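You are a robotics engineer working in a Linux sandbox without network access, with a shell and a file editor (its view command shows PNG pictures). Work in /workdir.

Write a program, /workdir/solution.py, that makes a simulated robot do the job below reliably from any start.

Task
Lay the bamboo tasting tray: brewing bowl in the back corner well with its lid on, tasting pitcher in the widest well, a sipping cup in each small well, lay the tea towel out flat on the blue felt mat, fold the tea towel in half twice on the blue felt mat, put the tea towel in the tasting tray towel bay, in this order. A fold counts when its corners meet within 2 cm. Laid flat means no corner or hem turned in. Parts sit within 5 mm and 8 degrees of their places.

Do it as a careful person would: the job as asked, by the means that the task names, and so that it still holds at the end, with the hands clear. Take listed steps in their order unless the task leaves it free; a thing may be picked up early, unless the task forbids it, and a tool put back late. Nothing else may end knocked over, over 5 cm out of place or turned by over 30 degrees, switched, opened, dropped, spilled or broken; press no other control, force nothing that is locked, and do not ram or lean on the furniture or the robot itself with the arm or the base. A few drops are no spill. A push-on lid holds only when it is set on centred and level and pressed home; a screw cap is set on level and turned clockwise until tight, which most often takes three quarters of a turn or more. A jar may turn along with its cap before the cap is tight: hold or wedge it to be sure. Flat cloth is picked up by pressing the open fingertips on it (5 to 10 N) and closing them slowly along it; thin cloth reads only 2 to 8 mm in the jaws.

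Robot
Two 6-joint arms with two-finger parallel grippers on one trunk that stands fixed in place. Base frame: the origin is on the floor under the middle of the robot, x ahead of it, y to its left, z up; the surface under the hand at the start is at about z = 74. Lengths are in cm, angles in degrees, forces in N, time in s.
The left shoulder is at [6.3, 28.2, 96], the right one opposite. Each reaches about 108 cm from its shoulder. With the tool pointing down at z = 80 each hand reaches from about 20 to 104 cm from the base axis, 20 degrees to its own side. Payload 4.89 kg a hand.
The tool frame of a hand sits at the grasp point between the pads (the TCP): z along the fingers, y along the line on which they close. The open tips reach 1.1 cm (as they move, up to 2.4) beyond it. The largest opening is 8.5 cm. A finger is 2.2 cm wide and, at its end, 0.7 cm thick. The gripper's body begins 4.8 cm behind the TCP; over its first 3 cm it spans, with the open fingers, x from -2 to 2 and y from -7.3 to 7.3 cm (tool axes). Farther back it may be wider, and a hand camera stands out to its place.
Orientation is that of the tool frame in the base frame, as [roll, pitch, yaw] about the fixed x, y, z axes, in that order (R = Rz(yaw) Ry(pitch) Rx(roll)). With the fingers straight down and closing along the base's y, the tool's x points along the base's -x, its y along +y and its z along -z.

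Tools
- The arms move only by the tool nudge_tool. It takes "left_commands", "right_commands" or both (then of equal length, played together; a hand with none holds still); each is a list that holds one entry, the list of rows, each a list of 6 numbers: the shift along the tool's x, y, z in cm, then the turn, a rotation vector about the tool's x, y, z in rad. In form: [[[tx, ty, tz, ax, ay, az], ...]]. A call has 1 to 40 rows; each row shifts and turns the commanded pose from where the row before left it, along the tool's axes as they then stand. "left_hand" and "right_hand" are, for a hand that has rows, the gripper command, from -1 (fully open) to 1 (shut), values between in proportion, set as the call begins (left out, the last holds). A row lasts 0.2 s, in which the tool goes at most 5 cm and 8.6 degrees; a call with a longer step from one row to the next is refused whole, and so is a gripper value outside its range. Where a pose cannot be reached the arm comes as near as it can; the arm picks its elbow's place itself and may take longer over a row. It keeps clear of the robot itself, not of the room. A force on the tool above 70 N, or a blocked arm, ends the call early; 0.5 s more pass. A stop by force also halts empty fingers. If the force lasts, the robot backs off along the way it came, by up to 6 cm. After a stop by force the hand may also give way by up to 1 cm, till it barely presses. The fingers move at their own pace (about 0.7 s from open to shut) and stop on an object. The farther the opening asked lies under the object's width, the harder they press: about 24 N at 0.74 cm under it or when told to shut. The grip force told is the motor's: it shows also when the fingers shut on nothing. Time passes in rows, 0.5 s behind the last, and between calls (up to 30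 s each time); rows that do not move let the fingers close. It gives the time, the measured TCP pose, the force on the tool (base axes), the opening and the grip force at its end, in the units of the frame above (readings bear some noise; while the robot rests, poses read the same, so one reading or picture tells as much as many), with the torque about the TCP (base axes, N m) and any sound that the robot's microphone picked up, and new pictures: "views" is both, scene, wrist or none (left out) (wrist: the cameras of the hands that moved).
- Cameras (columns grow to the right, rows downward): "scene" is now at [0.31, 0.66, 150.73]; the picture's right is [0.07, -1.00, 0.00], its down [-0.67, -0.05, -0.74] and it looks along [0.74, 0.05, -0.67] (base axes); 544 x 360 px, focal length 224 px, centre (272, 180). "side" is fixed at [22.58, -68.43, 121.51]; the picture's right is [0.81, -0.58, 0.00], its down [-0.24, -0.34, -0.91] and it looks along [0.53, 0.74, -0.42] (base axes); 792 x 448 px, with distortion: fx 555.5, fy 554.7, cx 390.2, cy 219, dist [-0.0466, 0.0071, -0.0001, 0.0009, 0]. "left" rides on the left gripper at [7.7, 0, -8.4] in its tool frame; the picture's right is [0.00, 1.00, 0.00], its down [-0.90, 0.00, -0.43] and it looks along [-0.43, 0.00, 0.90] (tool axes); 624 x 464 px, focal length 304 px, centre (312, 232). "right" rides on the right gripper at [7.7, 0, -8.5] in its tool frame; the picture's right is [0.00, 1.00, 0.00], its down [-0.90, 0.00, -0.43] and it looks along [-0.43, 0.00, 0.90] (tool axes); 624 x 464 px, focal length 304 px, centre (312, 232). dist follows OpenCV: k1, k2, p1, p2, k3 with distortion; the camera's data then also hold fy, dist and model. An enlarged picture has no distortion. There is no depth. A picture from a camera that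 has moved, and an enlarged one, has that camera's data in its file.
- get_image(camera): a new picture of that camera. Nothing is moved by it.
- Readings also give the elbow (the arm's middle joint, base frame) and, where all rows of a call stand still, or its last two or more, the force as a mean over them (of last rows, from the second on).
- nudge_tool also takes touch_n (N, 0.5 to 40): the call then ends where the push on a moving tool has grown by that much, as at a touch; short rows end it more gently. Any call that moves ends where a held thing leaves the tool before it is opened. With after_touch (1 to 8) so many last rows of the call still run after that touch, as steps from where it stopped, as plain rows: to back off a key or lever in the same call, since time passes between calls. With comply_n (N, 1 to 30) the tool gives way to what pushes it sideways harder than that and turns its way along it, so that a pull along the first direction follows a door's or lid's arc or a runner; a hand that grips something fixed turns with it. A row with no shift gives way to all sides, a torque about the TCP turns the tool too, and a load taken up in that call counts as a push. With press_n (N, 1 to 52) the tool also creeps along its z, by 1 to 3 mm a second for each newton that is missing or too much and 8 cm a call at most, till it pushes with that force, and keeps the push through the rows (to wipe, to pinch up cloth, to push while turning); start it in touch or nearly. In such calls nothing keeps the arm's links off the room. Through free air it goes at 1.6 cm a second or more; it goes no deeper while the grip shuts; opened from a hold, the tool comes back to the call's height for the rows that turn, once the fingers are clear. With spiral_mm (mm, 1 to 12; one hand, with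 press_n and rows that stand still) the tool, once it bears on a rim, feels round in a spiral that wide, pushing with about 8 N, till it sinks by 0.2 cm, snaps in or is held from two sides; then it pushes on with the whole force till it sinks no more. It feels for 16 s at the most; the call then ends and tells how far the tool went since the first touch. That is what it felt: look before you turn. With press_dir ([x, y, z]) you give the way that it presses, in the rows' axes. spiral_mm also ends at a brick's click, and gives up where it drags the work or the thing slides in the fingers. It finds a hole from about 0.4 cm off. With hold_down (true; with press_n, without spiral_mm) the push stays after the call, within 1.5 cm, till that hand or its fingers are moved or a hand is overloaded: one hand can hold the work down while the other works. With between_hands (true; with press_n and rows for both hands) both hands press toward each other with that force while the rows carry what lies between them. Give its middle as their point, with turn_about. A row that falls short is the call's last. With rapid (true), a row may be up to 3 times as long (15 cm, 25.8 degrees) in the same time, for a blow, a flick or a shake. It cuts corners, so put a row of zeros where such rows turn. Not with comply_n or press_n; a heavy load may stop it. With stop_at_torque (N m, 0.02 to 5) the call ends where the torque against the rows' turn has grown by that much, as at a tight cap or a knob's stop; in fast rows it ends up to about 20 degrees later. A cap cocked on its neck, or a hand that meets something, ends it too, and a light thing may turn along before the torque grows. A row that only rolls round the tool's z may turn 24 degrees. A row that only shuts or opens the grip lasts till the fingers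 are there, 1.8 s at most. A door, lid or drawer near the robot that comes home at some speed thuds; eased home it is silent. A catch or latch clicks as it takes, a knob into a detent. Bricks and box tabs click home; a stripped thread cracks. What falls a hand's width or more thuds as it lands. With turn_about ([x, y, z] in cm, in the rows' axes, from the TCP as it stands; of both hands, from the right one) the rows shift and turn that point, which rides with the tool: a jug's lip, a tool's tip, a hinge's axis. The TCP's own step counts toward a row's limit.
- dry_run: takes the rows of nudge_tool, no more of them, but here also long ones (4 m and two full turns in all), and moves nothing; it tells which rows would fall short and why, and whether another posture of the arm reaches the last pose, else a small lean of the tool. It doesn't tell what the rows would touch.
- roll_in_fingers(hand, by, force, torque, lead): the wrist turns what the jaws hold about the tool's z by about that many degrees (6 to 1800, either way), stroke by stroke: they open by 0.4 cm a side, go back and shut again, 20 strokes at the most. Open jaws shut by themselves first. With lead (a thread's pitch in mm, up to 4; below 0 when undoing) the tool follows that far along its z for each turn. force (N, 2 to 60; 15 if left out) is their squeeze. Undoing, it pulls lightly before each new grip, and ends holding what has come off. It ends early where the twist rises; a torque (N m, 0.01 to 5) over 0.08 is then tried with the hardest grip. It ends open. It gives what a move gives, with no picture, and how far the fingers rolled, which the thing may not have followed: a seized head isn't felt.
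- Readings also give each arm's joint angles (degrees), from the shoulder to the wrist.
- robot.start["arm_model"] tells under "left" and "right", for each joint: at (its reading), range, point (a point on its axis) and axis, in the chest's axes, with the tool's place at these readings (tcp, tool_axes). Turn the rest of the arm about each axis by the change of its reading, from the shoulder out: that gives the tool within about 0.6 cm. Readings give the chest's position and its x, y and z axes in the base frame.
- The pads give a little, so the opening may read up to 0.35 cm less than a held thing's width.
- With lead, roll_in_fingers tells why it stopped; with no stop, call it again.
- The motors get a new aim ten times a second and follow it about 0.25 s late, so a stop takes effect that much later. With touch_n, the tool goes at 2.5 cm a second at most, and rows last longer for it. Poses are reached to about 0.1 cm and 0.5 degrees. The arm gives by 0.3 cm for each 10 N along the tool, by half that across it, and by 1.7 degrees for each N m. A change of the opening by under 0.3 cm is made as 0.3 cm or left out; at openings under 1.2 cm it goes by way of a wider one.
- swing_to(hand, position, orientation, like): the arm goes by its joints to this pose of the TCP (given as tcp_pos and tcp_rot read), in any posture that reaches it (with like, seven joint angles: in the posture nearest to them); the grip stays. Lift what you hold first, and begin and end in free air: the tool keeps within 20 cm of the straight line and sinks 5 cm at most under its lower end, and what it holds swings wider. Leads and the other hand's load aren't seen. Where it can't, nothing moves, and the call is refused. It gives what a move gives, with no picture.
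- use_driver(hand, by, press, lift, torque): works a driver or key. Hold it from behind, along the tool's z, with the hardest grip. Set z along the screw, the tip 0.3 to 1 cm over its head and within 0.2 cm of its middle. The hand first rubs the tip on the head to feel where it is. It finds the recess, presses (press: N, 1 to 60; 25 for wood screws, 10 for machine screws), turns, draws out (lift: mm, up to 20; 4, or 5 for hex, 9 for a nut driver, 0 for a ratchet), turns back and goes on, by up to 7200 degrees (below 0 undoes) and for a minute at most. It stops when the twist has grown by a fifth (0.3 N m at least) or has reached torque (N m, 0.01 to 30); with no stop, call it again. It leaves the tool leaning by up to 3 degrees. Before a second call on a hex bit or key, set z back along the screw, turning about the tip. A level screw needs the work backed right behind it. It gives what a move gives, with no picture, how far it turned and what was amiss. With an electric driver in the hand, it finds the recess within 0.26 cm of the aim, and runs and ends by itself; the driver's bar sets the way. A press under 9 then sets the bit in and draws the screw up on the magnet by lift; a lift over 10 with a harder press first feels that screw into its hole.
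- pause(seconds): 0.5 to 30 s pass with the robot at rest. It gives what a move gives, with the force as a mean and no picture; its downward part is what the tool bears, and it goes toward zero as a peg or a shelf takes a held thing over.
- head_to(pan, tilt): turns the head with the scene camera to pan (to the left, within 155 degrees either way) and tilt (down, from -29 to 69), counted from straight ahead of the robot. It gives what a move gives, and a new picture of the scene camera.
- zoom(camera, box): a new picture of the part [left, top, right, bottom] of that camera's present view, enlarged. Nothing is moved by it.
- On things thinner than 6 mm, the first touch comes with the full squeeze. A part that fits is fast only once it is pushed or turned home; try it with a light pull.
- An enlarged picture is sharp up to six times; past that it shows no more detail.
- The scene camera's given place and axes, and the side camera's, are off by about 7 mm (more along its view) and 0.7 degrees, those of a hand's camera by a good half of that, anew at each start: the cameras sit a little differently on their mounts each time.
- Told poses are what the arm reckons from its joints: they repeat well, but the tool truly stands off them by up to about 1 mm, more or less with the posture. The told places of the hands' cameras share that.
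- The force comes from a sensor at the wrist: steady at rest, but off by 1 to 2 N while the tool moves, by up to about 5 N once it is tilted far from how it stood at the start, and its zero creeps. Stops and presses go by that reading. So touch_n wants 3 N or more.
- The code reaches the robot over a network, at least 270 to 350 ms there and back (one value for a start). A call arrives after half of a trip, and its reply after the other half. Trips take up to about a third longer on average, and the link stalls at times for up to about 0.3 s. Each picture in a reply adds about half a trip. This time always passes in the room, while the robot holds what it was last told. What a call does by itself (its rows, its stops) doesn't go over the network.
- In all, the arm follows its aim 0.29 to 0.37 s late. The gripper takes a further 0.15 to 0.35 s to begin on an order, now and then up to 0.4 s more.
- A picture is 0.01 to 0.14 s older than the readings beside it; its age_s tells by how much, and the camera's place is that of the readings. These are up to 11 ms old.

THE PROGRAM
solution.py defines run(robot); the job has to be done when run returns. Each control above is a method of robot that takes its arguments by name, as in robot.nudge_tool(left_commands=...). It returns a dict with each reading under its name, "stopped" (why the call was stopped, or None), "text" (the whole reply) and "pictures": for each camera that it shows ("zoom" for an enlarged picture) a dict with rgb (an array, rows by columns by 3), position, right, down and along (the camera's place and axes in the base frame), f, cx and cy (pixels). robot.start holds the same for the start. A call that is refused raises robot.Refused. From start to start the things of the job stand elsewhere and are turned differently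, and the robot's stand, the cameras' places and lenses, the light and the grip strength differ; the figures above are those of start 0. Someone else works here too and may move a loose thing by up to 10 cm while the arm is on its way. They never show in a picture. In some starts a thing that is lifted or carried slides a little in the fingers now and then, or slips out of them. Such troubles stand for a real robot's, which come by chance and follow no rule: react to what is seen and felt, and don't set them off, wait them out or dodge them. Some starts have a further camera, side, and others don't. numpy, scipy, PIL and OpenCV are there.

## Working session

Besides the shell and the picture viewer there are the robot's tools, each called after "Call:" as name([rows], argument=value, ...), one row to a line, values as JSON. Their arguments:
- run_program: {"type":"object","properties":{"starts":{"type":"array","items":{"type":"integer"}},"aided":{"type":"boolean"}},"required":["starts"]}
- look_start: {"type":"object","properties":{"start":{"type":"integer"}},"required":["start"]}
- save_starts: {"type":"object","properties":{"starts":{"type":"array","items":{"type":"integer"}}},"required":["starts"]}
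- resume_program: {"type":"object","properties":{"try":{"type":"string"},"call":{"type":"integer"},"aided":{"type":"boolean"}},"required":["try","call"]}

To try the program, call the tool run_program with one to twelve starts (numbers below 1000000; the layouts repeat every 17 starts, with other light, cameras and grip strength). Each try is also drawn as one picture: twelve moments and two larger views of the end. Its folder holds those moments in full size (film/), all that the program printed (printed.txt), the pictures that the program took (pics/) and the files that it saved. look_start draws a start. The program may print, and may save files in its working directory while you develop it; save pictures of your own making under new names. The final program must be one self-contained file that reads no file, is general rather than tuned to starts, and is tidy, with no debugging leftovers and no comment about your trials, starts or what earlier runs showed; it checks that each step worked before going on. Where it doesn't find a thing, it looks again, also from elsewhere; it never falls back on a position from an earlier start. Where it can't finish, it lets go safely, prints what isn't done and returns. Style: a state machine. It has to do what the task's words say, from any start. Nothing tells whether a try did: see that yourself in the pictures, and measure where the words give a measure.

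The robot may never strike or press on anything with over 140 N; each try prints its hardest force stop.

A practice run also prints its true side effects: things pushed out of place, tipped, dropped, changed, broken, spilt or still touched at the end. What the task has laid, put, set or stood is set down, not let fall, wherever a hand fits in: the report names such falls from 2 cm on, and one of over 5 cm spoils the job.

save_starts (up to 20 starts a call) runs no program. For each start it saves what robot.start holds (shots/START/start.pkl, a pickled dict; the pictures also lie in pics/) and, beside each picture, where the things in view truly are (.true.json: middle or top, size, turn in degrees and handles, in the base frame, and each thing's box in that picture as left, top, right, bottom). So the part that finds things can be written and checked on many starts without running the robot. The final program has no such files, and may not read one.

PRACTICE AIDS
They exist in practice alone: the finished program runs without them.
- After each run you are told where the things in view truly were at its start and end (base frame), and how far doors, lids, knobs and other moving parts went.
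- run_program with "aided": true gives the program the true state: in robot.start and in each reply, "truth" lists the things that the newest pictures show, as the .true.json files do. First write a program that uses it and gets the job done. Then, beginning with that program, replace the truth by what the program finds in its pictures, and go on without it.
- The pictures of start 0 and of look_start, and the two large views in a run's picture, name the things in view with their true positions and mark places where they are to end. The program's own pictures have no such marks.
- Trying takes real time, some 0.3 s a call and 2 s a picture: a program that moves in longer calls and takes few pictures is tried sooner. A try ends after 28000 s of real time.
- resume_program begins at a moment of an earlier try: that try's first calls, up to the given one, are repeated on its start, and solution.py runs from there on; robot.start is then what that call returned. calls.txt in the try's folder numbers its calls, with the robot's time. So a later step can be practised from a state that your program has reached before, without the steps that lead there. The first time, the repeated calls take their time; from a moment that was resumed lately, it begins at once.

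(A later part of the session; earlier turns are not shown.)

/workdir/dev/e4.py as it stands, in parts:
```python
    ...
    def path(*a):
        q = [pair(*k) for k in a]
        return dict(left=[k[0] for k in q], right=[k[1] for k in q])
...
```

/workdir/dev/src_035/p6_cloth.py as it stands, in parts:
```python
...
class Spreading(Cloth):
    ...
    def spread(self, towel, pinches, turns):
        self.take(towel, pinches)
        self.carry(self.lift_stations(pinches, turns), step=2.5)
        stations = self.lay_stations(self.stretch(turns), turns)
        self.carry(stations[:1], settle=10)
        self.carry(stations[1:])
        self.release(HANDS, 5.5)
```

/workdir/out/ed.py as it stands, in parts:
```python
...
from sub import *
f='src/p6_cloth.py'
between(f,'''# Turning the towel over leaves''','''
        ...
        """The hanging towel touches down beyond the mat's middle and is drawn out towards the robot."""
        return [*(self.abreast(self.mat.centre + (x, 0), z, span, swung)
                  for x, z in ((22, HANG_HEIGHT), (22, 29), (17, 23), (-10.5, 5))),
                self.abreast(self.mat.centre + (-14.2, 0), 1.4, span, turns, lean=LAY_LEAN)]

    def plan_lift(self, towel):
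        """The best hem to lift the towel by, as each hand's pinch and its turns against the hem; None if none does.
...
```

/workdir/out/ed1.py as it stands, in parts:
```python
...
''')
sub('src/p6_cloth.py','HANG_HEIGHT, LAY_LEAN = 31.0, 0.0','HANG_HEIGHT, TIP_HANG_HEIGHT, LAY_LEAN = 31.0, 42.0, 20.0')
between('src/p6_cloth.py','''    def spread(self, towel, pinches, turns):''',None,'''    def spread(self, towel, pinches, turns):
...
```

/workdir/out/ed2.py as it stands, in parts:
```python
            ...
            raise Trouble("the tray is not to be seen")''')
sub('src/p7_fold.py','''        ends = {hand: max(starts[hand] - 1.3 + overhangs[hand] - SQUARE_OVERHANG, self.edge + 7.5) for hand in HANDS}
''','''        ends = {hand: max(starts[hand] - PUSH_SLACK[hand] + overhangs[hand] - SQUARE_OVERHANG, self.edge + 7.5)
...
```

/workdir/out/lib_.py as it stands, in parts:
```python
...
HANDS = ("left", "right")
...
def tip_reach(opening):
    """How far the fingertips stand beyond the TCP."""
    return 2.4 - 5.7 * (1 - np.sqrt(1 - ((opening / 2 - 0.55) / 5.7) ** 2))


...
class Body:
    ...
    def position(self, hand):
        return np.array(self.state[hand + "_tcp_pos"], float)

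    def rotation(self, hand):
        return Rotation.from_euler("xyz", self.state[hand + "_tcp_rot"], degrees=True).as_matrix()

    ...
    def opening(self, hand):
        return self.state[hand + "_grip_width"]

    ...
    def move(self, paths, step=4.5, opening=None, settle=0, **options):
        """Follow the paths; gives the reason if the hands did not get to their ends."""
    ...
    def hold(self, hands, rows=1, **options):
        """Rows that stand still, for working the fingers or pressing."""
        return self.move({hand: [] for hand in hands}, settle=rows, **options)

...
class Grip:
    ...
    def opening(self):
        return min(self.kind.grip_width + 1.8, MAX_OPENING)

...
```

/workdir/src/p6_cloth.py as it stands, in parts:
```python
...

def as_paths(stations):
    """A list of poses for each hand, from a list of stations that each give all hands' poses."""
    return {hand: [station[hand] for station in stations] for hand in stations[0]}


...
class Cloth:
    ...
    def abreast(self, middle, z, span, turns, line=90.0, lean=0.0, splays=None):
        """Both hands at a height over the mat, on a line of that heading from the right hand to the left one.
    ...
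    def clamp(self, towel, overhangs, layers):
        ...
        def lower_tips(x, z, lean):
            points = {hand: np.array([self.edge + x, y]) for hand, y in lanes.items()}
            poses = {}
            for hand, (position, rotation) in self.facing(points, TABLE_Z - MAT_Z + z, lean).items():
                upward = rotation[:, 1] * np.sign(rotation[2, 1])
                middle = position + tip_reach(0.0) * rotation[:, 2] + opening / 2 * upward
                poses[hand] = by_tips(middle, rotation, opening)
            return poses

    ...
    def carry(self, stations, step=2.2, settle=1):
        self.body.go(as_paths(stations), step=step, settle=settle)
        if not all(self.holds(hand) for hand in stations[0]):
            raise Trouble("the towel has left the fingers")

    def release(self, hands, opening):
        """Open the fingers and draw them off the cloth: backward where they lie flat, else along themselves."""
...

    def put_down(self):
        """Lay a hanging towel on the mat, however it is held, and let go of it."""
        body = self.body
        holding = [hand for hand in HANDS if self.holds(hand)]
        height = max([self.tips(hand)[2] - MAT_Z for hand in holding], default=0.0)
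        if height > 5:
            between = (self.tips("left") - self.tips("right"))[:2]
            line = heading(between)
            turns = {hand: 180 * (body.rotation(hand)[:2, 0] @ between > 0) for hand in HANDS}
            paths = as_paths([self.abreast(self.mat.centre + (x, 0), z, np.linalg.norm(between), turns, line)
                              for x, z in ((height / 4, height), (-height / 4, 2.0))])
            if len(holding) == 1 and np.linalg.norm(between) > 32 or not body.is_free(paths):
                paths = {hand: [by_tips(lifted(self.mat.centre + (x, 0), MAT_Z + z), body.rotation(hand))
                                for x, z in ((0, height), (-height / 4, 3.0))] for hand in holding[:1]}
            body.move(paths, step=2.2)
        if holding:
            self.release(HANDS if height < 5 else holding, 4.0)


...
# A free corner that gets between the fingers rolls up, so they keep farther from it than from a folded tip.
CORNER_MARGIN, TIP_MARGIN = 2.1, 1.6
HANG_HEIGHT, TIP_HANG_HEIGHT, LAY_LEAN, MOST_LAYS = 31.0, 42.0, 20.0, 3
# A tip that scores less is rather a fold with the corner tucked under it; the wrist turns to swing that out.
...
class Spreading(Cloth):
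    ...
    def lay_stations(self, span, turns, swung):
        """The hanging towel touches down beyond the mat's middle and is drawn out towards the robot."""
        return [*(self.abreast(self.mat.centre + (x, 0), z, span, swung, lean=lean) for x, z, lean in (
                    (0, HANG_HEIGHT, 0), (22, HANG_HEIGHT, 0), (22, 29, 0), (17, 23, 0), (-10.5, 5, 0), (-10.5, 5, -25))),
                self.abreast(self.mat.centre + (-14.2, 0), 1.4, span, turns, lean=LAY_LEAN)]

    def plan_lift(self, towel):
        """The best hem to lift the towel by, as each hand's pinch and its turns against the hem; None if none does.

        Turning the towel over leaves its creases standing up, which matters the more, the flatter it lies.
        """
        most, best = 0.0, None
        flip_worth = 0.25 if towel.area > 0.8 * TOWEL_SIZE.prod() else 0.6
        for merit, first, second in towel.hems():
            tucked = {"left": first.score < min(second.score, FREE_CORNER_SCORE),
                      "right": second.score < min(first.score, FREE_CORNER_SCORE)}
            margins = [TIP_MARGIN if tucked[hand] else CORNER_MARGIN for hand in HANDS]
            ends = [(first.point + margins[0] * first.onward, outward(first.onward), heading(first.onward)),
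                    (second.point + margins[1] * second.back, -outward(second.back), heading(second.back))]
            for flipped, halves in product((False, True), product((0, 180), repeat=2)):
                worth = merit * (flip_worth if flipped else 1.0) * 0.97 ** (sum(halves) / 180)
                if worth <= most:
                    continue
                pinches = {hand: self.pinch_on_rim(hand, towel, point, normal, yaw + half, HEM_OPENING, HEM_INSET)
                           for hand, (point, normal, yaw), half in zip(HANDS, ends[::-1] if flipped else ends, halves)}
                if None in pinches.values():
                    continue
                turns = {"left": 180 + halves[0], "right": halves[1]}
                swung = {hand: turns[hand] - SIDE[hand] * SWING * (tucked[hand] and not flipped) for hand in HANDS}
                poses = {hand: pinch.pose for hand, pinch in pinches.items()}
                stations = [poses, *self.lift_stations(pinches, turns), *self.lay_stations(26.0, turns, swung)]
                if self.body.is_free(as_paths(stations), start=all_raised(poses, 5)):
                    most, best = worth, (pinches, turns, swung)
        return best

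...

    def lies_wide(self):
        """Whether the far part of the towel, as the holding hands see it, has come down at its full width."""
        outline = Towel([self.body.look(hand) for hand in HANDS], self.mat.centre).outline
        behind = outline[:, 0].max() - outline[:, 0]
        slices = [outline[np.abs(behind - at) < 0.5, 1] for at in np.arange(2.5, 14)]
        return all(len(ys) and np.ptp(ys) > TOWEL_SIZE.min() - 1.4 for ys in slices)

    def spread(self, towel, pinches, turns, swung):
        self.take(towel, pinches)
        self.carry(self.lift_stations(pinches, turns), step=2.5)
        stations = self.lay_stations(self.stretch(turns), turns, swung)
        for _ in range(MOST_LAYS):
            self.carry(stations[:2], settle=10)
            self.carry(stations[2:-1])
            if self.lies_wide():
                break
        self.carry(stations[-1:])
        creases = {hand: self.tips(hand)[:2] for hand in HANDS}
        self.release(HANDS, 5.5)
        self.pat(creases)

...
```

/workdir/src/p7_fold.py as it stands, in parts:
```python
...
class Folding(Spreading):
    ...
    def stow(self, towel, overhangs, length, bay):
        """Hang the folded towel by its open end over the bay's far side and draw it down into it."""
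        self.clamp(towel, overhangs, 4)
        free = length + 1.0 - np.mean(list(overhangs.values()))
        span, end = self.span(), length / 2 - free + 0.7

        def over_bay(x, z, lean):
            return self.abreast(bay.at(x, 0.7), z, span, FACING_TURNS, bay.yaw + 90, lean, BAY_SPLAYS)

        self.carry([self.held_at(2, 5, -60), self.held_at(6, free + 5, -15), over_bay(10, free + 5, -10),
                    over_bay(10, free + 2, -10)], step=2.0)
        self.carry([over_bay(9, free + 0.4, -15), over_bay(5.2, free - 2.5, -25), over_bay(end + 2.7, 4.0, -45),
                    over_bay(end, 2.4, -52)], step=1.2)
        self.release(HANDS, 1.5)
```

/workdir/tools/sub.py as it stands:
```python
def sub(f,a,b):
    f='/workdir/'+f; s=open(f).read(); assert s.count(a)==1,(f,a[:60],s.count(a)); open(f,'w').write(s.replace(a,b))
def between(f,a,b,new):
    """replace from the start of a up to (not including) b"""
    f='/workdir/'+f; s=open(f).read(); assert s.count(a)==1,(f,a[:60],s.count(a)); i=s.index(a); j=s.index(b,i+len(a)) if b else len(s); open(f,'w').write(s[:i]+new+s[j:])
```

```bash
cd /workdir && cat src/p0_geometry.py src/p1_robot.py; cat dev/h.py; cat dev/x.py; cat tools/exp.sh tools/s.py | cut -c1-200
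```

```text
"""Lay the bamboo tasting tray, then spread, fold and stow the tea towel.

Lengths are in cm, angles in degrees, places in the robot's base frame.
"""
from collections import Counter
from dataclasses import dataclass, replace
from functools import cached_property
from itertools import combinations, permutations, product

import cv2
import numpy as np
from scipy import ndimage
from scipy.optimize import least_squares
from scipy.spatial.transform import Rotation

HANDS = ("left", "right")
SIDE = {"left": 1.0, "right": -1.0}
UP = np.array([0.0, 0.0, 1.0])
FINGERS_DOWN = np.diag([-1.0, 1.0, -1.0])
TABLE_Z = 74.0
MAX_OPENING = 8.5
MAT_Z = TABLE_Z + 0.4
# How far the walls stand off the table's back and left edges.
WALL_GAP = 1.7
# The clearance that the arms keep from the walls and from each other.
LEAST_ROOM = 0.3

# Colours as hue, spread of the hue and least saturation.
BLUE = (222, 25, 0.25)
BAMBOO = (36, 13, 0.28)
RED = (5, 17, 0.30)


class Trouble(Exception):
    """A step cannot be carried out."""


class Lost(Trouble):
    """The towel is not where it was looked for."""


# ---------------------------------------------------------------- geometry

def unit(v):
    v = np.asarray(v, float)
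    return v / max(np.linalg.norm(v), 1e-9)


def dist(a, b):
    return float(np.linalg.norm(np.asarray(a, float) - b))


def heading(v):
    return float(np.degrees(np.arctan2(v[1], v[0])))


def direction(angle):
    return np.array([np.cos(np.radians(angle)), np.sin(np.radians(angle))])


def wrap(angle, period=360.0):
    return (angle + period / 2) % period - period / 2


def lifted(xy, z):
    """Points of the plane, put at height z."""
    xy = np.asarray(xy, float)[..., :2]
    return np.concatenate([xy, np.broadcast_to(z, xy.shape[:-1])[..., None]], -1)


def turn(axis, angle):
    return Rotation.from_rotvec(unit(axis) * np.radians(angle)).as_matrix()


def tool_down(yaw=0.0, lean=0.0):
    """Fingers down and closing across the heading yaw; a positive lean points them along it."""
    return turn(UP, yaw) @ turn((0, -1, 0), lean) @ FINGERS_DOWN


def tip_reach(opening):
    """How far the fingertips stand beyond the TCP."""
    return 2.4 - 5.7 * (1 - np.sqrt(1 - ((opening / 2 - 0.55) / 5.7) ** 2))


def gripper_points(position, rotation, opening):
    """Points on the outside of the fingers, the gripper's body and the camera."""
    tip, pad = tip_reach(opening), opening / 2
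    profile = [(1.1, pad, tip), (1.1, pad + 0.7, tip), (1.1, pad + 0.9, tip - 1.5), (1.1, pad + 1.3, tip - 3),
               (1.6, pad + 2.8, tip - 4.5), (2.0, pad + 3.1, -4.8), (2.0, pad / 2, -4.8), (10.0, 2.2, -8.0)]
    local = [(x * across, y * side, z) for x, y, z in profile for across in (-1, 0, 1) for side in (-1, 1)
             if x < 5 or across > 0]
    return position + np.array(local) @ rotation.T


def beads(a, b, radius, count):
    """A capsule as rows of x, y, z, radius."""
    return np.column_stack([np.linspace(a, b, count), np.full(count, radius)])


def gap(first, second):
    """The least clearance between two sets of spheres."""
    apart = np.linalg.norm(first[:, None, :3] - second[None, :, :3], axis=-1)
    return float((apart - first[:, None, 3] - second[None, :, 3]).min())


@dataclass
class Rect:
    """A rectangle in the plane; size[0] runs along the heading yaw."""
    centre: np.ndarray
    yaw: float
    size: np.ndarray

    @classmethod
    def around(cls, points):
        """The smallest rectangle round the points, with its yaw within 45 degrees of straight ahead."""
        centre, size, angle = cv2.minAreaRect(np.asarray(points, np.float32))
        yaw = wrap(angle, 90.0)
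        return cls(np.array(centre), yaw, np.array(size if round((angle - yaw) / 90) % 2 == 0 else size[::-1]))

    @property
    def axes(self):
        return np.array([direction(self.yaw), direction(self.yaw + 90)])

    def at(self, *local):
        return self.centre + np.array(local) @ self.axes

    def local(self, points):
        return (np.asarray(points, float)[..., :2] - self.centre) @ self.axes.T

    def outside(self, points):
        """How far the points lie outside the rectangle; negative inside."""
        return (np.abs(self.local(points)) - self.size / 2).max(-1)




# ---------------------------------------------------------------- arms and cameras

class Arm:
    """Closed-form kinematics of one arm, in the elbow-up posture that it starts in."""

    def __init__(self, start, hand):
        model = start["arm_model"][hand]
        point, axis = np.array(model["point"]), np.array(model["axis"])
        self.base = point[0] + start["chest position"]
        self.side = SIDE[hand]
        across = axis[1]

        def in_plane(v):
            return np.linalg.norm(v - across * (v @ across))

        self.upper = in_plane(point[3] - point[1])
        self.fore = in_plane(point[4] - point[3])
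        self.offset = abs((point[5] - point[0]) @ across)
        self.wrist_link = abs((point[6] - point[5]) @ axis[5])
        self.tool_link = abs((model["tcp"] - point[5]) @ axis[6])

    def solve(self, position, rotation):
        """The joints' places for a tool pose, the reach left over and the wrist's roll."""
        wrist = position - self.tool_link * rotation[:, 2]
        flat = (wrist - self.base)[:2]
        swing = np.degrees(np.arcsin(min(1.0, self.offset / np.linalg.norm(flat))))
        ahead = lifted(direction(heading(flat) + self.side * swing), 0.0)
        left = np.cross(UP, ahead)
        link = unit(np.cross(rotation[:, 2], left))
        knuckle = wrist - self.wrist_link * link
        end = knuckle + self.side * self.offset * left
        span = dist(end, self.base)
        along = (span ** 2 + self.upper ** 2 - self.fore ** 2) / (2 * span)
        chord = unit(end - self.base)
        rise = np.sqrt(max(self.upper ** 2 - along ** 2, 0.0))
        return dict(wrist=wrist, knuckle=knuckle, end=end, outward=self.side * left,
                    elbow=self.base + along * chord + rise * np.cross(chord, left),
                    spare=self.upper + self.fore - span,
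                    roll=np.degrees(np.arctan2(rotation[:, 1] @ link, -rotation[:, 0] @ link)))

    def reaches(self, position, rotation):
        joints = self.solve(position, rotation)
        return joints["spare"] > 0.3 and abs(joints["roll"]) < 171

    def blendable(self, position, rotation):
        """A pose as place, yaw and lean, so that blends of two never wind the wrist past its stop."""
        *_, z, w = Rotation.from_matrix(rotation @ FINGERS_DOWN).as_quat()
        ahead = heading(position - self.base) + 10 * self.side
        yaw = ahead + wrap(np.degrees(2 * np.arctan2(z, w)) - ahead)
        lean = Rotation.from_matrix(turn(UP, -yaw) @ rotation @ FINGERS_DOWN).as_rotvec()
        return np.r_[position, np.radians(yaw), lean[:2]]

    @staticmethod
    def unblended(numbers):
        spin = Rotation.from_rotvec(numbers[3] * UP) * Rotation.from_rotvec([*numbers[4:], 0.0])
        return numbers[:3], spin.as_matrix() @ FINGERS_DOWN

    def spheres(self, position, rotation):
        """The forearm, the wrist, the gripper's body and the camera."""
        j = self.solve(position, rotation)
        link = unit(j["wrist"] - j["knuckle"])

        def on_tool(*local):
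            return position + rotation @ local

        return np.vstack([
            beads(j["elbow"], j["elbow"] - 14 * j["outward"], 5.8, 3),
            beads(j["elbow"], j["end"], 4.2, 9),
            beads(j["end"] + 2 * j["outward"], j["knuckle"], 4.2, 5),
            beads(j["knuckle"] - 2 * link, j["wrist"], 4.2, 4),
            beads(j["wrist"] - 2 * rotation[:, 2], on_tool(0, 0, -11), 4.3, 5),
            beads(on_tool(0, -4.5, -6), on_tool(0, 4.5, -6), 2.6, 4),
            beads(on_tool(8, 0, -9.5), on_tool(8, 0, -9.5), 3.0, 1)])


def white_balance(rgb):
    """Gains that make the pale, bright parts of a picture grey."""
    colours = rgb[::4, ::4].reshape(-1, 3) + 1.0
    pale = colours[colours.min(1) > 0.68 * colours.max(1)]
    if len(pale) < 200:
        return np.ones(3)
    pale = pale[pale.sum(1) >= np.percentile(pale.sum(1), 60)]
    return 1 / np.median(pale / pale.mean(1, keepdims=True), 0)


@dataclass
class View:
    """A picture with the pose and the lens of its camera."""
    rgb: np.ndarray
    position: np.ndarray
    axes: np.ndarray
    focal: float
    centre: np.ndarray
    clear: np.ndarray

    @classmethod
    def of(cls, picture, gains):
        axes = np.column_stack([picture["right"], picture["down"], picture["along"]])
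        rgb = (picture["rgb"] * gains / 255).astype(np.float32)
        return cls(rgb, np.array(picture["position"], float), Rotation.from_matrix(axes).as_matrix(),
                   picture["f"], np.array([picture["cx"], picture["cy"]]), np.ones(rgb.shape[:2], np.float32))

    def without(self, points):
        """The same picture with the body that these points span marked as hiding what lies behind it."""
        hull = cv2.convexHull(np.clip(self.project(points), -9999, 9999).astype(np.int32))
        return replace(self, clear=cv2.fillConvexPoly(self.clear.copy(), hull, 0.0))

    def without_fingers(self, position, rotation, opening=MAX_OPENING):
        tip, pad, view = tip_reach(opening), opening / 2, self
        boxes = [((-2.0, 2.0), (-7.6, 7.6), (-6.5, -4.7))]
        for side in (-1, 1):
            boxes.append(((-1.35, 1.35), (side * (pad - 0.2), side * (pad + 1.0)), (-3.5, tip + 0.25)))
            boxes.append(((-1.7, 1.7), (side * (pad - 0.5), side * (pad + 3.3)), (-5.0, tip - 4.1)))
        for box in boxes:
            view = view.without(position + np.array(list(product(*box))) @ rotation.T)
        return view

    @cached_property
    def hsv(self):
        return cv2.cvtColor(cv2.GaussianBlur(self.rgb, (0, 0), 0.8), cv2.COLOR_RGB2HSV)

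    def coloured(self, colour):
        """1 where the picture shows that colour, else 0."""
        hue, spread, saturation = colour
        return ((np.abs(wrap(self.hsv[..., 0] - hue)) < spread) & (self.hsv[..., 1] > saturation)
                & (self.hsv[..., 2] > 0.07)).astype(np.float32)

    def shifted(self, error):
        """The same picture with a mounting error (cm and rad, in the camera's axes) taken out."""
        return replace(self, position=self.position + self.axes @ error[:3],
                       axes=self.axes @ Rotation.from_rotvec(error[3:6]).as_matrix())

    def project(self, points):
        local = (np.asarray(points, float) - self.position) @ self.axes
        return self.centre + self.focal * local[..., :2] / np.maximum(local[..., 2:], 1e-3)

    def rays(self, pixels):
        return lifted((np.asarray(pixels, float) - self.centre) / self.focal, 1.0) @ self.axes.T

    def on_plane(self, pixels, z):
        rays = self.rays(pixels)
        return (self.position + rays * (z - self.position[2]) / rays[..., 2:])[..., :2]

    def sample(self, image, points, outside=0.0):
        """The values of an image of this view's size at a 2-D array of points."""
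        uv = np.clip(self.project(points) - 0.5, -9, 9999).astype(np.float32)
        return cv2.remap(image, uv[..., 0], uv[..., 1], cv2.INTER_LINEAR,
                         borderMode=cv2.BORDER_CONSTANT, borderValue=(outside,) * 3)


class Body:
    """The robot's controls in terms of poses in the base frame. A path is a list of (position, rotation)."""

    def __init__(self, robot):
        self.robot = robot
        self.state = robot.start
        self.arm = {hand: Arm(robot.start, hand) for hand in HANDS}
        self.camera_error = {hand: np.zeros(6) for hand in HANDS}
        self.gains = {name: white_balance(picture["rgb"]) for name, picture in robot.start["pictures"].items()}
        self.walls = np.full(2, np.inf)

    def position(self, hand):
        return np.array(self.state[hand + "_tcp_pos"], float)

    def rotation(self, hand):
        return Rotation.from_euler("xyz", self.state[hand + "_tcp_rot"], degrees=True).as_matrix()

    def pose(self, hand):
        return self.position(hand), self.rotation(hand)

    def opening(self, hand):
        return self.state[hand + "_grip_width"]

    def squeeze(self, hand):
        return self.state[hand + "_finger_force"]

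    def force(self, hand):
        return np.array(self.state.get(hand + "_mean force", self.state[hand + "_ft_force"]), float)

    def look(self, hand):
        picture = self.robot.get_image(camera=hand)["pictures"][hand]
        view = View.of(picture, self.gains[hand]).shifted(self.camera_error[hand])
        return view.without_fingers(*self.pose(hand), self.opening(hand))

    def overview(self, pan=0):
        return View.of(self.robot.head_to(pan=pan, tilt=45)["pictures"]["scene"], self.gains["scene"])

    def room(self, poses):
        """The least clearance of the arms from the walls and from each other; negative if out of reach."""
        if not all(self.arm[hand].reaches(*pose) for hand, pose in poses.items()):
            return -9.0
        balls = {hand: self.arm[hand].spheres(*poses.get(hand, self.pose(hand))) for hand in HANDS}
        return min(gap(*balls.values()), *((self.walls - balls[hand][:, :2] - balls[hand][:, 3:]).min()
                                           for hand in poses))

    def steps(self, paths, step=4.5, start=None):
        """The poses, row by row, that take the hands along their paths in step with each other."""
        now = {hand: self.arm[hand].blendable(*(start[hand] if start else self.pose(hand))) for hand in paths}
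        steps = []
        for goals in zip(*paths.values()):
            ends = {hand: self.arm[hand].blendable(*goal) for hand, goal in zip(paths, goals)}
            legs = [ends[hand] - now[hand] for hand in paths]
            count = max(max(np.linalg.norm(leg[:3]) / step, (abs(leg[3]) + np.linalg.norm(leg[4:])) / 0.148)
                        for leg in legs)
            for share in np.linspace(0, 1, int(count) + 2)[1:]:
                steps.append({hand: Arm.unblended(now[hand] + share * leg) for hand, leg in zip(paths, legs)})
            now = ends
        return steps

    def is_free(self, paths, start=None):
        """Whether the paths keep clear; from a tight spot they may lead out, but no further in."""
        before = self.room(start or {hand: self.pose(hand) for hand in paths})
        for poses in self.steps(paths, start=start):
            room = self.room(poses)
            if room < min(LEAST_ROOM, before - 0.02):
                return False
            before = room
        return before >= LEAST_ROOM

    def rows(self, paths, step):
        """Each hand's steps along its path as shifts and turns in the tool's axes."""
        rows = {hand: [] for hand in paths}
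        last = {hand: self.pose(hand) for hand in paths}
        for poses in self.steps(paths, step):
            for hand, (position, rotation) in poses.items():
                before, axes = last[hand]
                rows[hand].append([*((position - before) @ axes).tolist(),
                                   *Rotation.from_matrix(axes.T @ rotation).as_rotvec().tolist()])
            last = poses
        return rows

    def allows(self, paths):
        """Whether the robot itself finds a short way within its joints' ranges and clear of its own body."""
        call = {hand + "_commands": [part] for hand, part in self.rows(paths, 3.0).items()}
        return self.is_free(paths) and "fall short" not in self.robot.dry_run(**call)["text"]

    def move(self, paths, step=4.5, opening=None, settle=0, **options):
        """Follow the paths; gives the reason if the hands did not get to their ends."""
        rows = {hand: part + [[0.0] * 6] * settle for hand, part in self.rows(paths, step).items()}
        last = {hand: path[-1] if path else self.pose(hand) for hand, path in paths.items()}
        for first in range(0, len(next(iter(rows.values()))), 40):
            call = {hand + "_commands": [part[first:first + 40]] for hand, part in rows.items()}
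            if opening is not None and first == 0:
                call.update({hand + "_hand": float(1 - 2 * opening / MAX_OPENING) for hand in rows})
            self.state = self.robot.nudge_tool(**call, **options)
            if self.state["stopped"]:
                return self.state["stopped"]
        if "press_n" not in options and any(
                dist(self.position(hand), position) > 1.0 or np.trace(self.rotation(hand).T @ rotation) < 2.99
                for hand, (position, rotation) in last.items()):
            return "the arm fell short"
        return None

    def go(self, paths, **options):
        """A move through free air, which has to be possible and to arrive."""
        if not self.is_free(paths):
            raise Trouble("no free way for the arm")
        reason = self.move(paths, **options)
        if reason:
            raise Trouble(reason)

    def travel(self, hand, pose, **options):
        """Go to a pose above the table, by way of open space where the straight way is not free."""
        here, base = self.pose(hand), self.arm[hand].base
        z = max(here[0][2], pose[0][2], TABLE_Z + 20)
        ways = [[pose]]
        for hub in (lifted(base[:2] + 72 * unit((pose[0] - base)[:2]), z), np.array([68.0, 24.0 * SIDE[hand], z])):
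            ways += [[(hub, here[1]), (hub, pose[1]), pose], [(hub, tool_down()), (hub, pose[1]), pose]]
        self.go({hand: next((way for way in ways if self.is_free({hand: way})), ways[0])}, **options)

    def travel_both(self, poses, **options):
        """Both hands go to poses above the table: together if they can, else one makes way for the other."""
        if self.is_free({hand: [pose] for hand, pose in poses.items()}):
            return self.go({hand: [pose] for hand, pose in poses.items()}, **options)
        self.park(*HANDS)
        for hand, pose in poses.items():
            self.travel(hand, pose, **options)

    def park(self, *hands):
        """Take these hands, open, to their own sides, high above the table."""
        for hand in sorted(hands, key=lambda hand: -SIDE[hand] * self.position(hand)[1]):
            self.travel(hand, (np.array([64.0, 38.0 * SIDE[hand], TABLE_Z + 28]), tool_down()), opening=MAX_OPENING)

    def hold(self, hands, rows=1, **options):
        """Rows that stand still, for working the fingers or pressing."""
        return self.move({hand: [] for hand in hands}, settle=rows, **options)

    def shift(self, hands, by, **options):
        return self.move({hand: [(self.position(hand) + by, self.rotation(hand))] for hand in hands}, **options)



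# ---- harness
import traceback
R_={}
def own(): r=R_['r']; return np.array(r.tw['own_corners']) if r.tw else np.zeros((4,3))
def gaps():
    O=own(); return {f'{a}{b}':round(dist(O[a],O[b]),1) for a,b in combinations(range(4),2) if dist(O[a],O[b])<9}
_ti=Towel.__init__
def _ti2(s,views,near,z=CLOTH_Z): s.views=views; _ti(s,views,near,z)
Towel.__init__=_ti2
def snap(t,name,marks=()):
    r=R_['r']; P=Patch(t.centre,(20,22),0.1); ims=[P.seen(v,v.rgb,MAT_Z) for v in t.views]; cl=[P.seen(v,v.clear,MAT_Z)[...,None] for v in t.views]
    im=np.clip(255*sum(i*k for i,k in zip(ims,cl))/np.maximum(sum(cl),1e-3),0,255).astype(np.uint8)[::-1,::-1,::-1].copy()
    def px(p): q=(np.asarray(p)[:2]-P.low)/P.step; return int(im.shape[1]-1-q[1]),int(im.shape[0]-1-q[0])
    for p in own(): cv2.circle(im,px(p),4,(0,255,255),1)
    for p in t.outline[::3]: im[min(max(px(p)[1],0),im.shape[0]-1),min(max(px(p)[0],0),im.shape[1]-1)]=255
    if r.tw: cv2.putText(im,'%d%% z%.1f g%.1f'%(100*r.tw['lies_open'],r.tw['top_z'],max(gaps().values(),default=0)),(5,im.shape[0]-8),0,.7,(0,255,255),2)
    cv2.imwrite('v_%03d_%s.png'%(r.n,name),im)
    pickle.dump(dict(views=[(np.clip(v.rgb*128,0,255).astype(np.uint8),v.position,v.axes,v.focal,v.centre,np.packbits(v.clear>.5)) for v in t.views],near=t.patch.points.mean((0,1)),tw=r.tw),open('d_%03d_%s.pkl'%(r.n,name),'wb'))
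    log('LOOK',r.n,name,'area %.0f'%t.area,t.box.centre,round(t.box.yaw,1),t.box.size,'fill %.2f'%(t.area/t.box.size.prod()),t.whole,'max',max(gaps().values(),default=0),r.tw and r.tw['lies_open'],r.tw and r.tw['top_z'],gaps(),own().tolist())
def jaw(h,name):
    r=R_['r']; p=r.zoom(camera=h,box=[192,150,432,330])['pictures']['zoom']; cv2.imwrite('j_%03d_%s_%s.png'%(r.n,name,h[0]),p['rgb'][...,::-1])
def wrapm(cls,name,after):
    f=getattr(cls,name)
    def g(s,*a,**k):
        out=f(s,*a,**k); after(s,out,*a); return out
    g.__name__=name; setattr(cls,name,g)
def _clamped(s,out,t,ov,n):
    b=own().tolist(); jaw('right','clamp'); log('CLAMP',[s.body.opening(h) for h in HANDS],np.round(list(ov.values()),2),'HELD',own().tolist(),s.tips('left'),s.tips('right'))
wrapm(Cloth,'clamp',_clamped)
def _over(s,out,t):
    if max(out.values())>0:
        j=R_['j']; L=j.lengths or dict(left=0,right=0)
        log('OVER',np.round(list(out.values()),2),'top',np.round([s.edge-t.extent(y)[0] for y in s.lanes(t).values()],2),'far',np.round([s.edge+L[h]-t.extent(y)[1] for h,y in s.lanes(t).items()],2),'true',[(round(58.5-p[0],1),round(p[2]-74,1),round(p[1])) for p in own().tolist() if p[0]<59.5])
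        log('NOTE','o%.1f,%.1f'%tuple(out.values()))
wrapm(Cloth,'overhangs',_over)
wrapm(Spreading,'stretch',lambda s,o,t: log('SPAN',o,t))
wrapm(Cloth,'take',lambda s,o,t,P: log('TOOK',[(s.body.opening(h),s.body.squeeze(h)) for h in P]))
def _insp(s,out):
    snap(s.towel,getattr(out,'__name__','end'))
wrapm(Job,'inspect_towel',_insp)
SKIP_TRAY=False
class Dev(Job):
    def inspect_tray(self):
        if not SKIP_TRAY: return super().inspect_tray()
        self.survey(); self.tray_laid=True; return None if self.stage==STOWED else self.find_towel
def run(robot):
    r=R_['r']=Spy(robot); R_['v']=which(robot)
    try: j=R_['j']=Dev(r); variant(R_['v'],j); j.run(); log('END',j.stage,dict(j.visits),r.last.get('time_s'))
    except Exception: log('CRASH',traceback.format_exc()[-900:])
def variant(v,j): pass
SKIP_TRAY=True
MOST_VISITS.update(spread_towel=3)
def variant(v,j):
    global CORNER_MARGIN
    CORNER_MARGIN=(2.0,2.3,2.6)[v%3]; log('VARIANT',CORNER_MARGIN)
    n=[0]; f=Spreading.lies_wide
    def lw(s):
        views=[s.body.look(h) for h in HANDS]; t=Towel(views,s.mat.centre); o=t.outline; be=o[:,0].max()-o[:,0]
        W=[np.ptp(o[np.abs(be-a)<.5,1]) if (np.abs(be-a)<.5).any() else 0 for a in np.arange(2.5,14)]; O=own()
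        pickle.dump(dict(views=[(np.clip(v.rgb*128,0,255).astype(np.uint8),v.position,v.axes,v.focal,v.centre,np.packbits(v.clear>.5)) for v in views],near=s.mat.centre,tw=R_['r'].tw),open('w_%03d.pkl'%R_['r'].n,'wb'))
        log('WIDE',np.round(W,1),o[:,0].max(),O.tolist()); log('NOTE','w%.1f(%.1f)'%(min(W),dist(O[0],O[1]))); n[0]+=1
        return min(W)>TOWEL_SIZE.min()-1.4 and not (v%2 and n[0]==1)
    Spreading.lies_wide=lw
#!/bin/bash
# exp.sh file... : all src, plus helpers and the experiment
cd /workdir; cat src/p*.py dev/dbg.py "$@" > solution.py; python3 -m py_compile solution.py && date
#!/usr/bin/env python3
"""one line per start: states with area/gap"""
import sys,re,glob
run=sys.argv[1]
for d in sorted(glob.glob(f'/workdir/runs/{run}_start*'),key=lambda d:int(d.split('start')[1])):
    out=[]
    try: L=open(d+'/log.txt').read().split('\n')
    except OSError: L=['PRINT '+l for l in open(d+'/printed.txt').read().split('\n') if l]
    for l in L:
        l=l.replace('np.float64','')
        m=re.match(r'LOOK \d+ (\w+) area (\d+) \[.*?\] \S+ \[\s*([\d.]+)\s+([\d.]+)\s*\] fill (\S+) (\w+) max (\S+) (\S+) (\S+)',l)
        if m:
            st,a,sx,sy,fill,wh,g,op,tz=m.groups()
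            if int(a) in range(270,292) and not out[1:]: continue
            out.append(f"{st[:6]}({a} z{tz[1:]})" if int(a)>500 else f"{st[:6]}({float(sx):.1f}x{float(sy):.1f} {fill[1:]} g{g})")
        elif l.startswith('VARIANT'): out.append('V'+l[8:])
        elif l.startswith('PRINT'): out.append('<'+l[6:70]+'>')
        elif l.startswith('CLAMP'): out.append('c'+l[6:l.index(']')+1].replace(' ',''))
        elif l.startswith('CRASH'): out.append('CRASH')
        elif l.startswith('NOTE'): out.append(l[5:])
    out=[o for i,o in enumerate(out) if i==0 or o!=out[i-1]]
    print(d.split('start')[1]+':',' '.join(out))
```

```bash
cd /workdir && python3 - <<'E'
import sys; sys.path.insert(0,'tools')
from sub import *
f='src/p6_cloth.py'
sub(f,"CORNER_MARGIN, TIP_MARGIN = 2.1, 1.6","CORNER_MARGIN, TIP_MARGIN = 2.8, 1.6")
sub(f,"HANG_HEIGHT, TIP_HANG_HEIGHT, LAY_LEAN, MOST_LAYS = 31.0, 42.0, 20.0, 3","HANG_HEIGHT, TIP_HANG_HEIGHT, LAY_LEAN = 31.0, 42.0, 20.0")
between(f,"        return [*(self.abreast(self.mat.centre + (x, 0), z, span, swung, lean=lean)","    def plan_lift",
'''        return [*(self.abreast(self.mat.centre + (x, 0), z, span, swung)
                  for x, z in ((22, HANG_HEIGHT), (22, 29), (17, 23), (-10.5, 5))),
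                self.abreast(self.mat.centre + (-14.2, 0), 1.4, span, turns, lean=LAY_LEAN)]

''')
between(f,"    def lies_wide","    def spread(","")
between(f,"        for _ in range(MOST_LAYS):","        creases = ",
'''        self.carry(stations[:1], settle=10)
        self.carry(stations[1:])
''')
sub(f,'''    def put_down(self):''','''    def lift_upper_fingers(self, by):
        """Part the level jaws further, while the lower fingers stay where they are."""
        body = self.body
        body.move({hand: [(body.position(hand) + by / 2 * upward(body.rotation(hand)), body.rotation(hand))]
                   for hand in HANDS}, step=0.6, settle=1, opening=body.opening("left") + by)

    def put_down(self):''')
sub(f,'''def as_paths(stations):''','''def upward(rotation):
    """The way from the lower finger to the upper one."""
    return rotation[:, 1] * np.sign(rotation[2, 1])


def as_paths(stations):''')
sub(f,'''                upward = rotation[:, 1] * np.sign(rotation[2, 1])
                middle = position + tip_reach(0.0) * rotation[:, 2] + opening / 2 * upward
''','''                middle = position + tip_reach(0.0) * rotation[:, 2] + opening / 2 * upward(rotation)
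''')
f='src/p7_fold.py'
sub(f,'''                    over_bay(end, 2.4, -52)], step=1.2)
        self.release(HANDS, 1.5)''','''                    over_bay(end, 2.4, -52)], step=1.2)
        self.body.hold(HANDS, rows=2, opening=1.5)
        self.lift_upper_fingers(3.0)
        self.release(HANDS, 4.5)

''')
E
cat tools/sub.py; grep -n "def lay_stations" -A8 src/p6_cloth.py; grep -n "def spread(" -A12 src/p6_cloth.py; git log --oneline 2>/dev/null | head -3; ls; cat dev/dbg.py
```

```text
def sub(f,a,b):
    f='/workdir/'+f; s=open(f).read(); assert s.count(a)==1,(f,a[:60],s.count(a)); open(f,'w').write(s.replace(a,b))
def between(f,a,b,new):
    """replace from the start of a up to (not including) b"""
    f='/workdir/'+f; s=open(f).read(); assert s.count(a)==1,(f,a[:60],s.count(a)); i=s.index(a); j=s.index(b,i+len(a)) if b else len(s); open(f,'w').write(s[:i]+new+s[j:])
244:    def lay_stations(self, span, turns, swung):
245-        """The hanging towel touches down beyond the mat's middle and is drawn out towards the robot."""
246-        return [*(self.abreast(self.mat.centre + (x, 0), z, span, swung)
247-                  for x, z in ((22, HANG_HEIGHT), (22, 29), (17, 23), (-10.5, 5))),
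248-                self.abreast(self.mat.centre + (-14.2, 0), 1.4, span, turns, lean=LAY_LEAN)]
249-
250-    def plan_lift(self, towel):
251-        """The best hem to lift the towel by, as each hand's pinch and its turns against the hem; None if none does.
252-
303:    def spread(self, towel, pinches, turns, swung):
304-        self.take(towel, pinches)
305-        self.carry(self.lift_stations(pinches, turns), step=2.5)
306-        stations = self.lay_stations(self.stretch(turns), turns, swung)
307-        self.carry(stations[:1], settle=10)
308-        self.carry(stations[1:])
309-        creases = {hand: self.tips(hand)[:2] for hand in HANDS}
310-        self.release(HANDS, 5.5)
311-        self.pat(creases)
312-
313-    def shake_out(self, towel):
314-        """Lift the towel by the top layer at one tip till it hangs free, and draw it slantwise over the mat."""
315-        body = self.body
__pycache__
dev
out
pics
runs
shots
solution.py
src
start0
tools


# ---- development helpers
import pickle, time, builtins, re
_T0 = time.time()
def log(*a):
    with open('log.txt', 'a') as f: f.write(' '.join(str(x) for x in a) + '\n')
def print(*a): log('PRINT', *a)
np.set_printoptions(precision=2, suppress=True, linewidth=200)
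class Spy:
    def __init__(s, robot):
        s._r = robot; s.start = robot.start; s.Refused = robot.Refused; s.n = 0; s.truth = {}; s.tw = None; s.seen = {}; s._note(robot.start)
    def _note(s, r):
        for t in r.get('truth') or []:
            s.truth[t['name']] = t
            if 'centre' in t and t['name'] != 'tea towel':
                old = s.seen.setdefault(t['name'], [])
                key = [*t['centre'], t.get('tilt', 0) / 10]
                if s.n and old and 'shirt' not in t['name'] and min(np.linalg.norm(np.array(o) - key) for o in old) > 0.25: log('      MOVED', t['name'], t['centre'], t['yaw'], t.get('tilt'))
                old.append(key)
            if t['name'] == 'tea towel':
                if s.tw is None or t['own_corners'] != s.tw['own_corners']: log('      tw', t['own_corners'], t['top_z'], t['lies_open'])
                s.tw = t
    def __getattr__(s, name):
        f = getattr(s._r, name)
        def g(**k):
            r = f(**k); s.n += 1; s.last = r
            if name == 'nudge_tool':
                hs = [h for h in ('left', 'right') if h + '_commands' in k]
                o = {a: b for a, b in k.items() if a in ('press_n', 'touch_n', 'spiral_mm')}
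                log(f"  [{s.n} t={r['time_s']} {time.time()-_T0:.0f}s n={len(k[hs[0]+'_commands'][0])} {o or ''}]", *[f"{h[0]} {r[h+'_tcp_pos']} F{r[h+'_ft_force']} w={r[h+'_grip_width']} g={r[h+'_finger_force']}" for h in hs], (r['stopped'] or '')[:90])
                for l in r['text'].split('\n'):
                    if l.split(':')[0] not in r and not l.startswith('stopped'): log('      >', l[:200])
            elif name == 'dry_run': log(f"  [{s.n} dry]", r['text'][:200])
            elif name != 'get_image': log(f"  [{s.n} {name}]")
            else: log(f"  [{s.n} pic {k['camera']}]")
            s._note(r)
            return r
        return g
def which(robot):
    return int(np.argmin(np.linalg.norm(np.array([[70.15, 30.19, 101.57], [63.51, 34.08, 103.96], [52.51, 30.75, 98.34], [56.02, 32.42, 102.75], [63.52, 26.09, 102.34], [67.89, 40.35, 104.45], [52.42, 29.17, 98.96], [69.75, 31.92, 101.77], [66.79, 31.86, 104.71], [67.82, 31.49, 98.75], [56.86, 23.07, 106.98], [53.35, 32.15, 99.97], [59.67, 20.04, 105.21], [66.89, 32.83, 103.63], [65.36, 34.39, 104.49], [56.09, 25.23, 99.61], [64.35, 37.31, 106.19]]) - robot.start['left_tcp_pos'], axis=1)))
```

```bash
cd /workdir && cat src/p*.py > solution.py && python3 -m py_compile solution.py && mkdir -p keep && cp solution.py keep/sol040.py
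```

```text
(no output)
```

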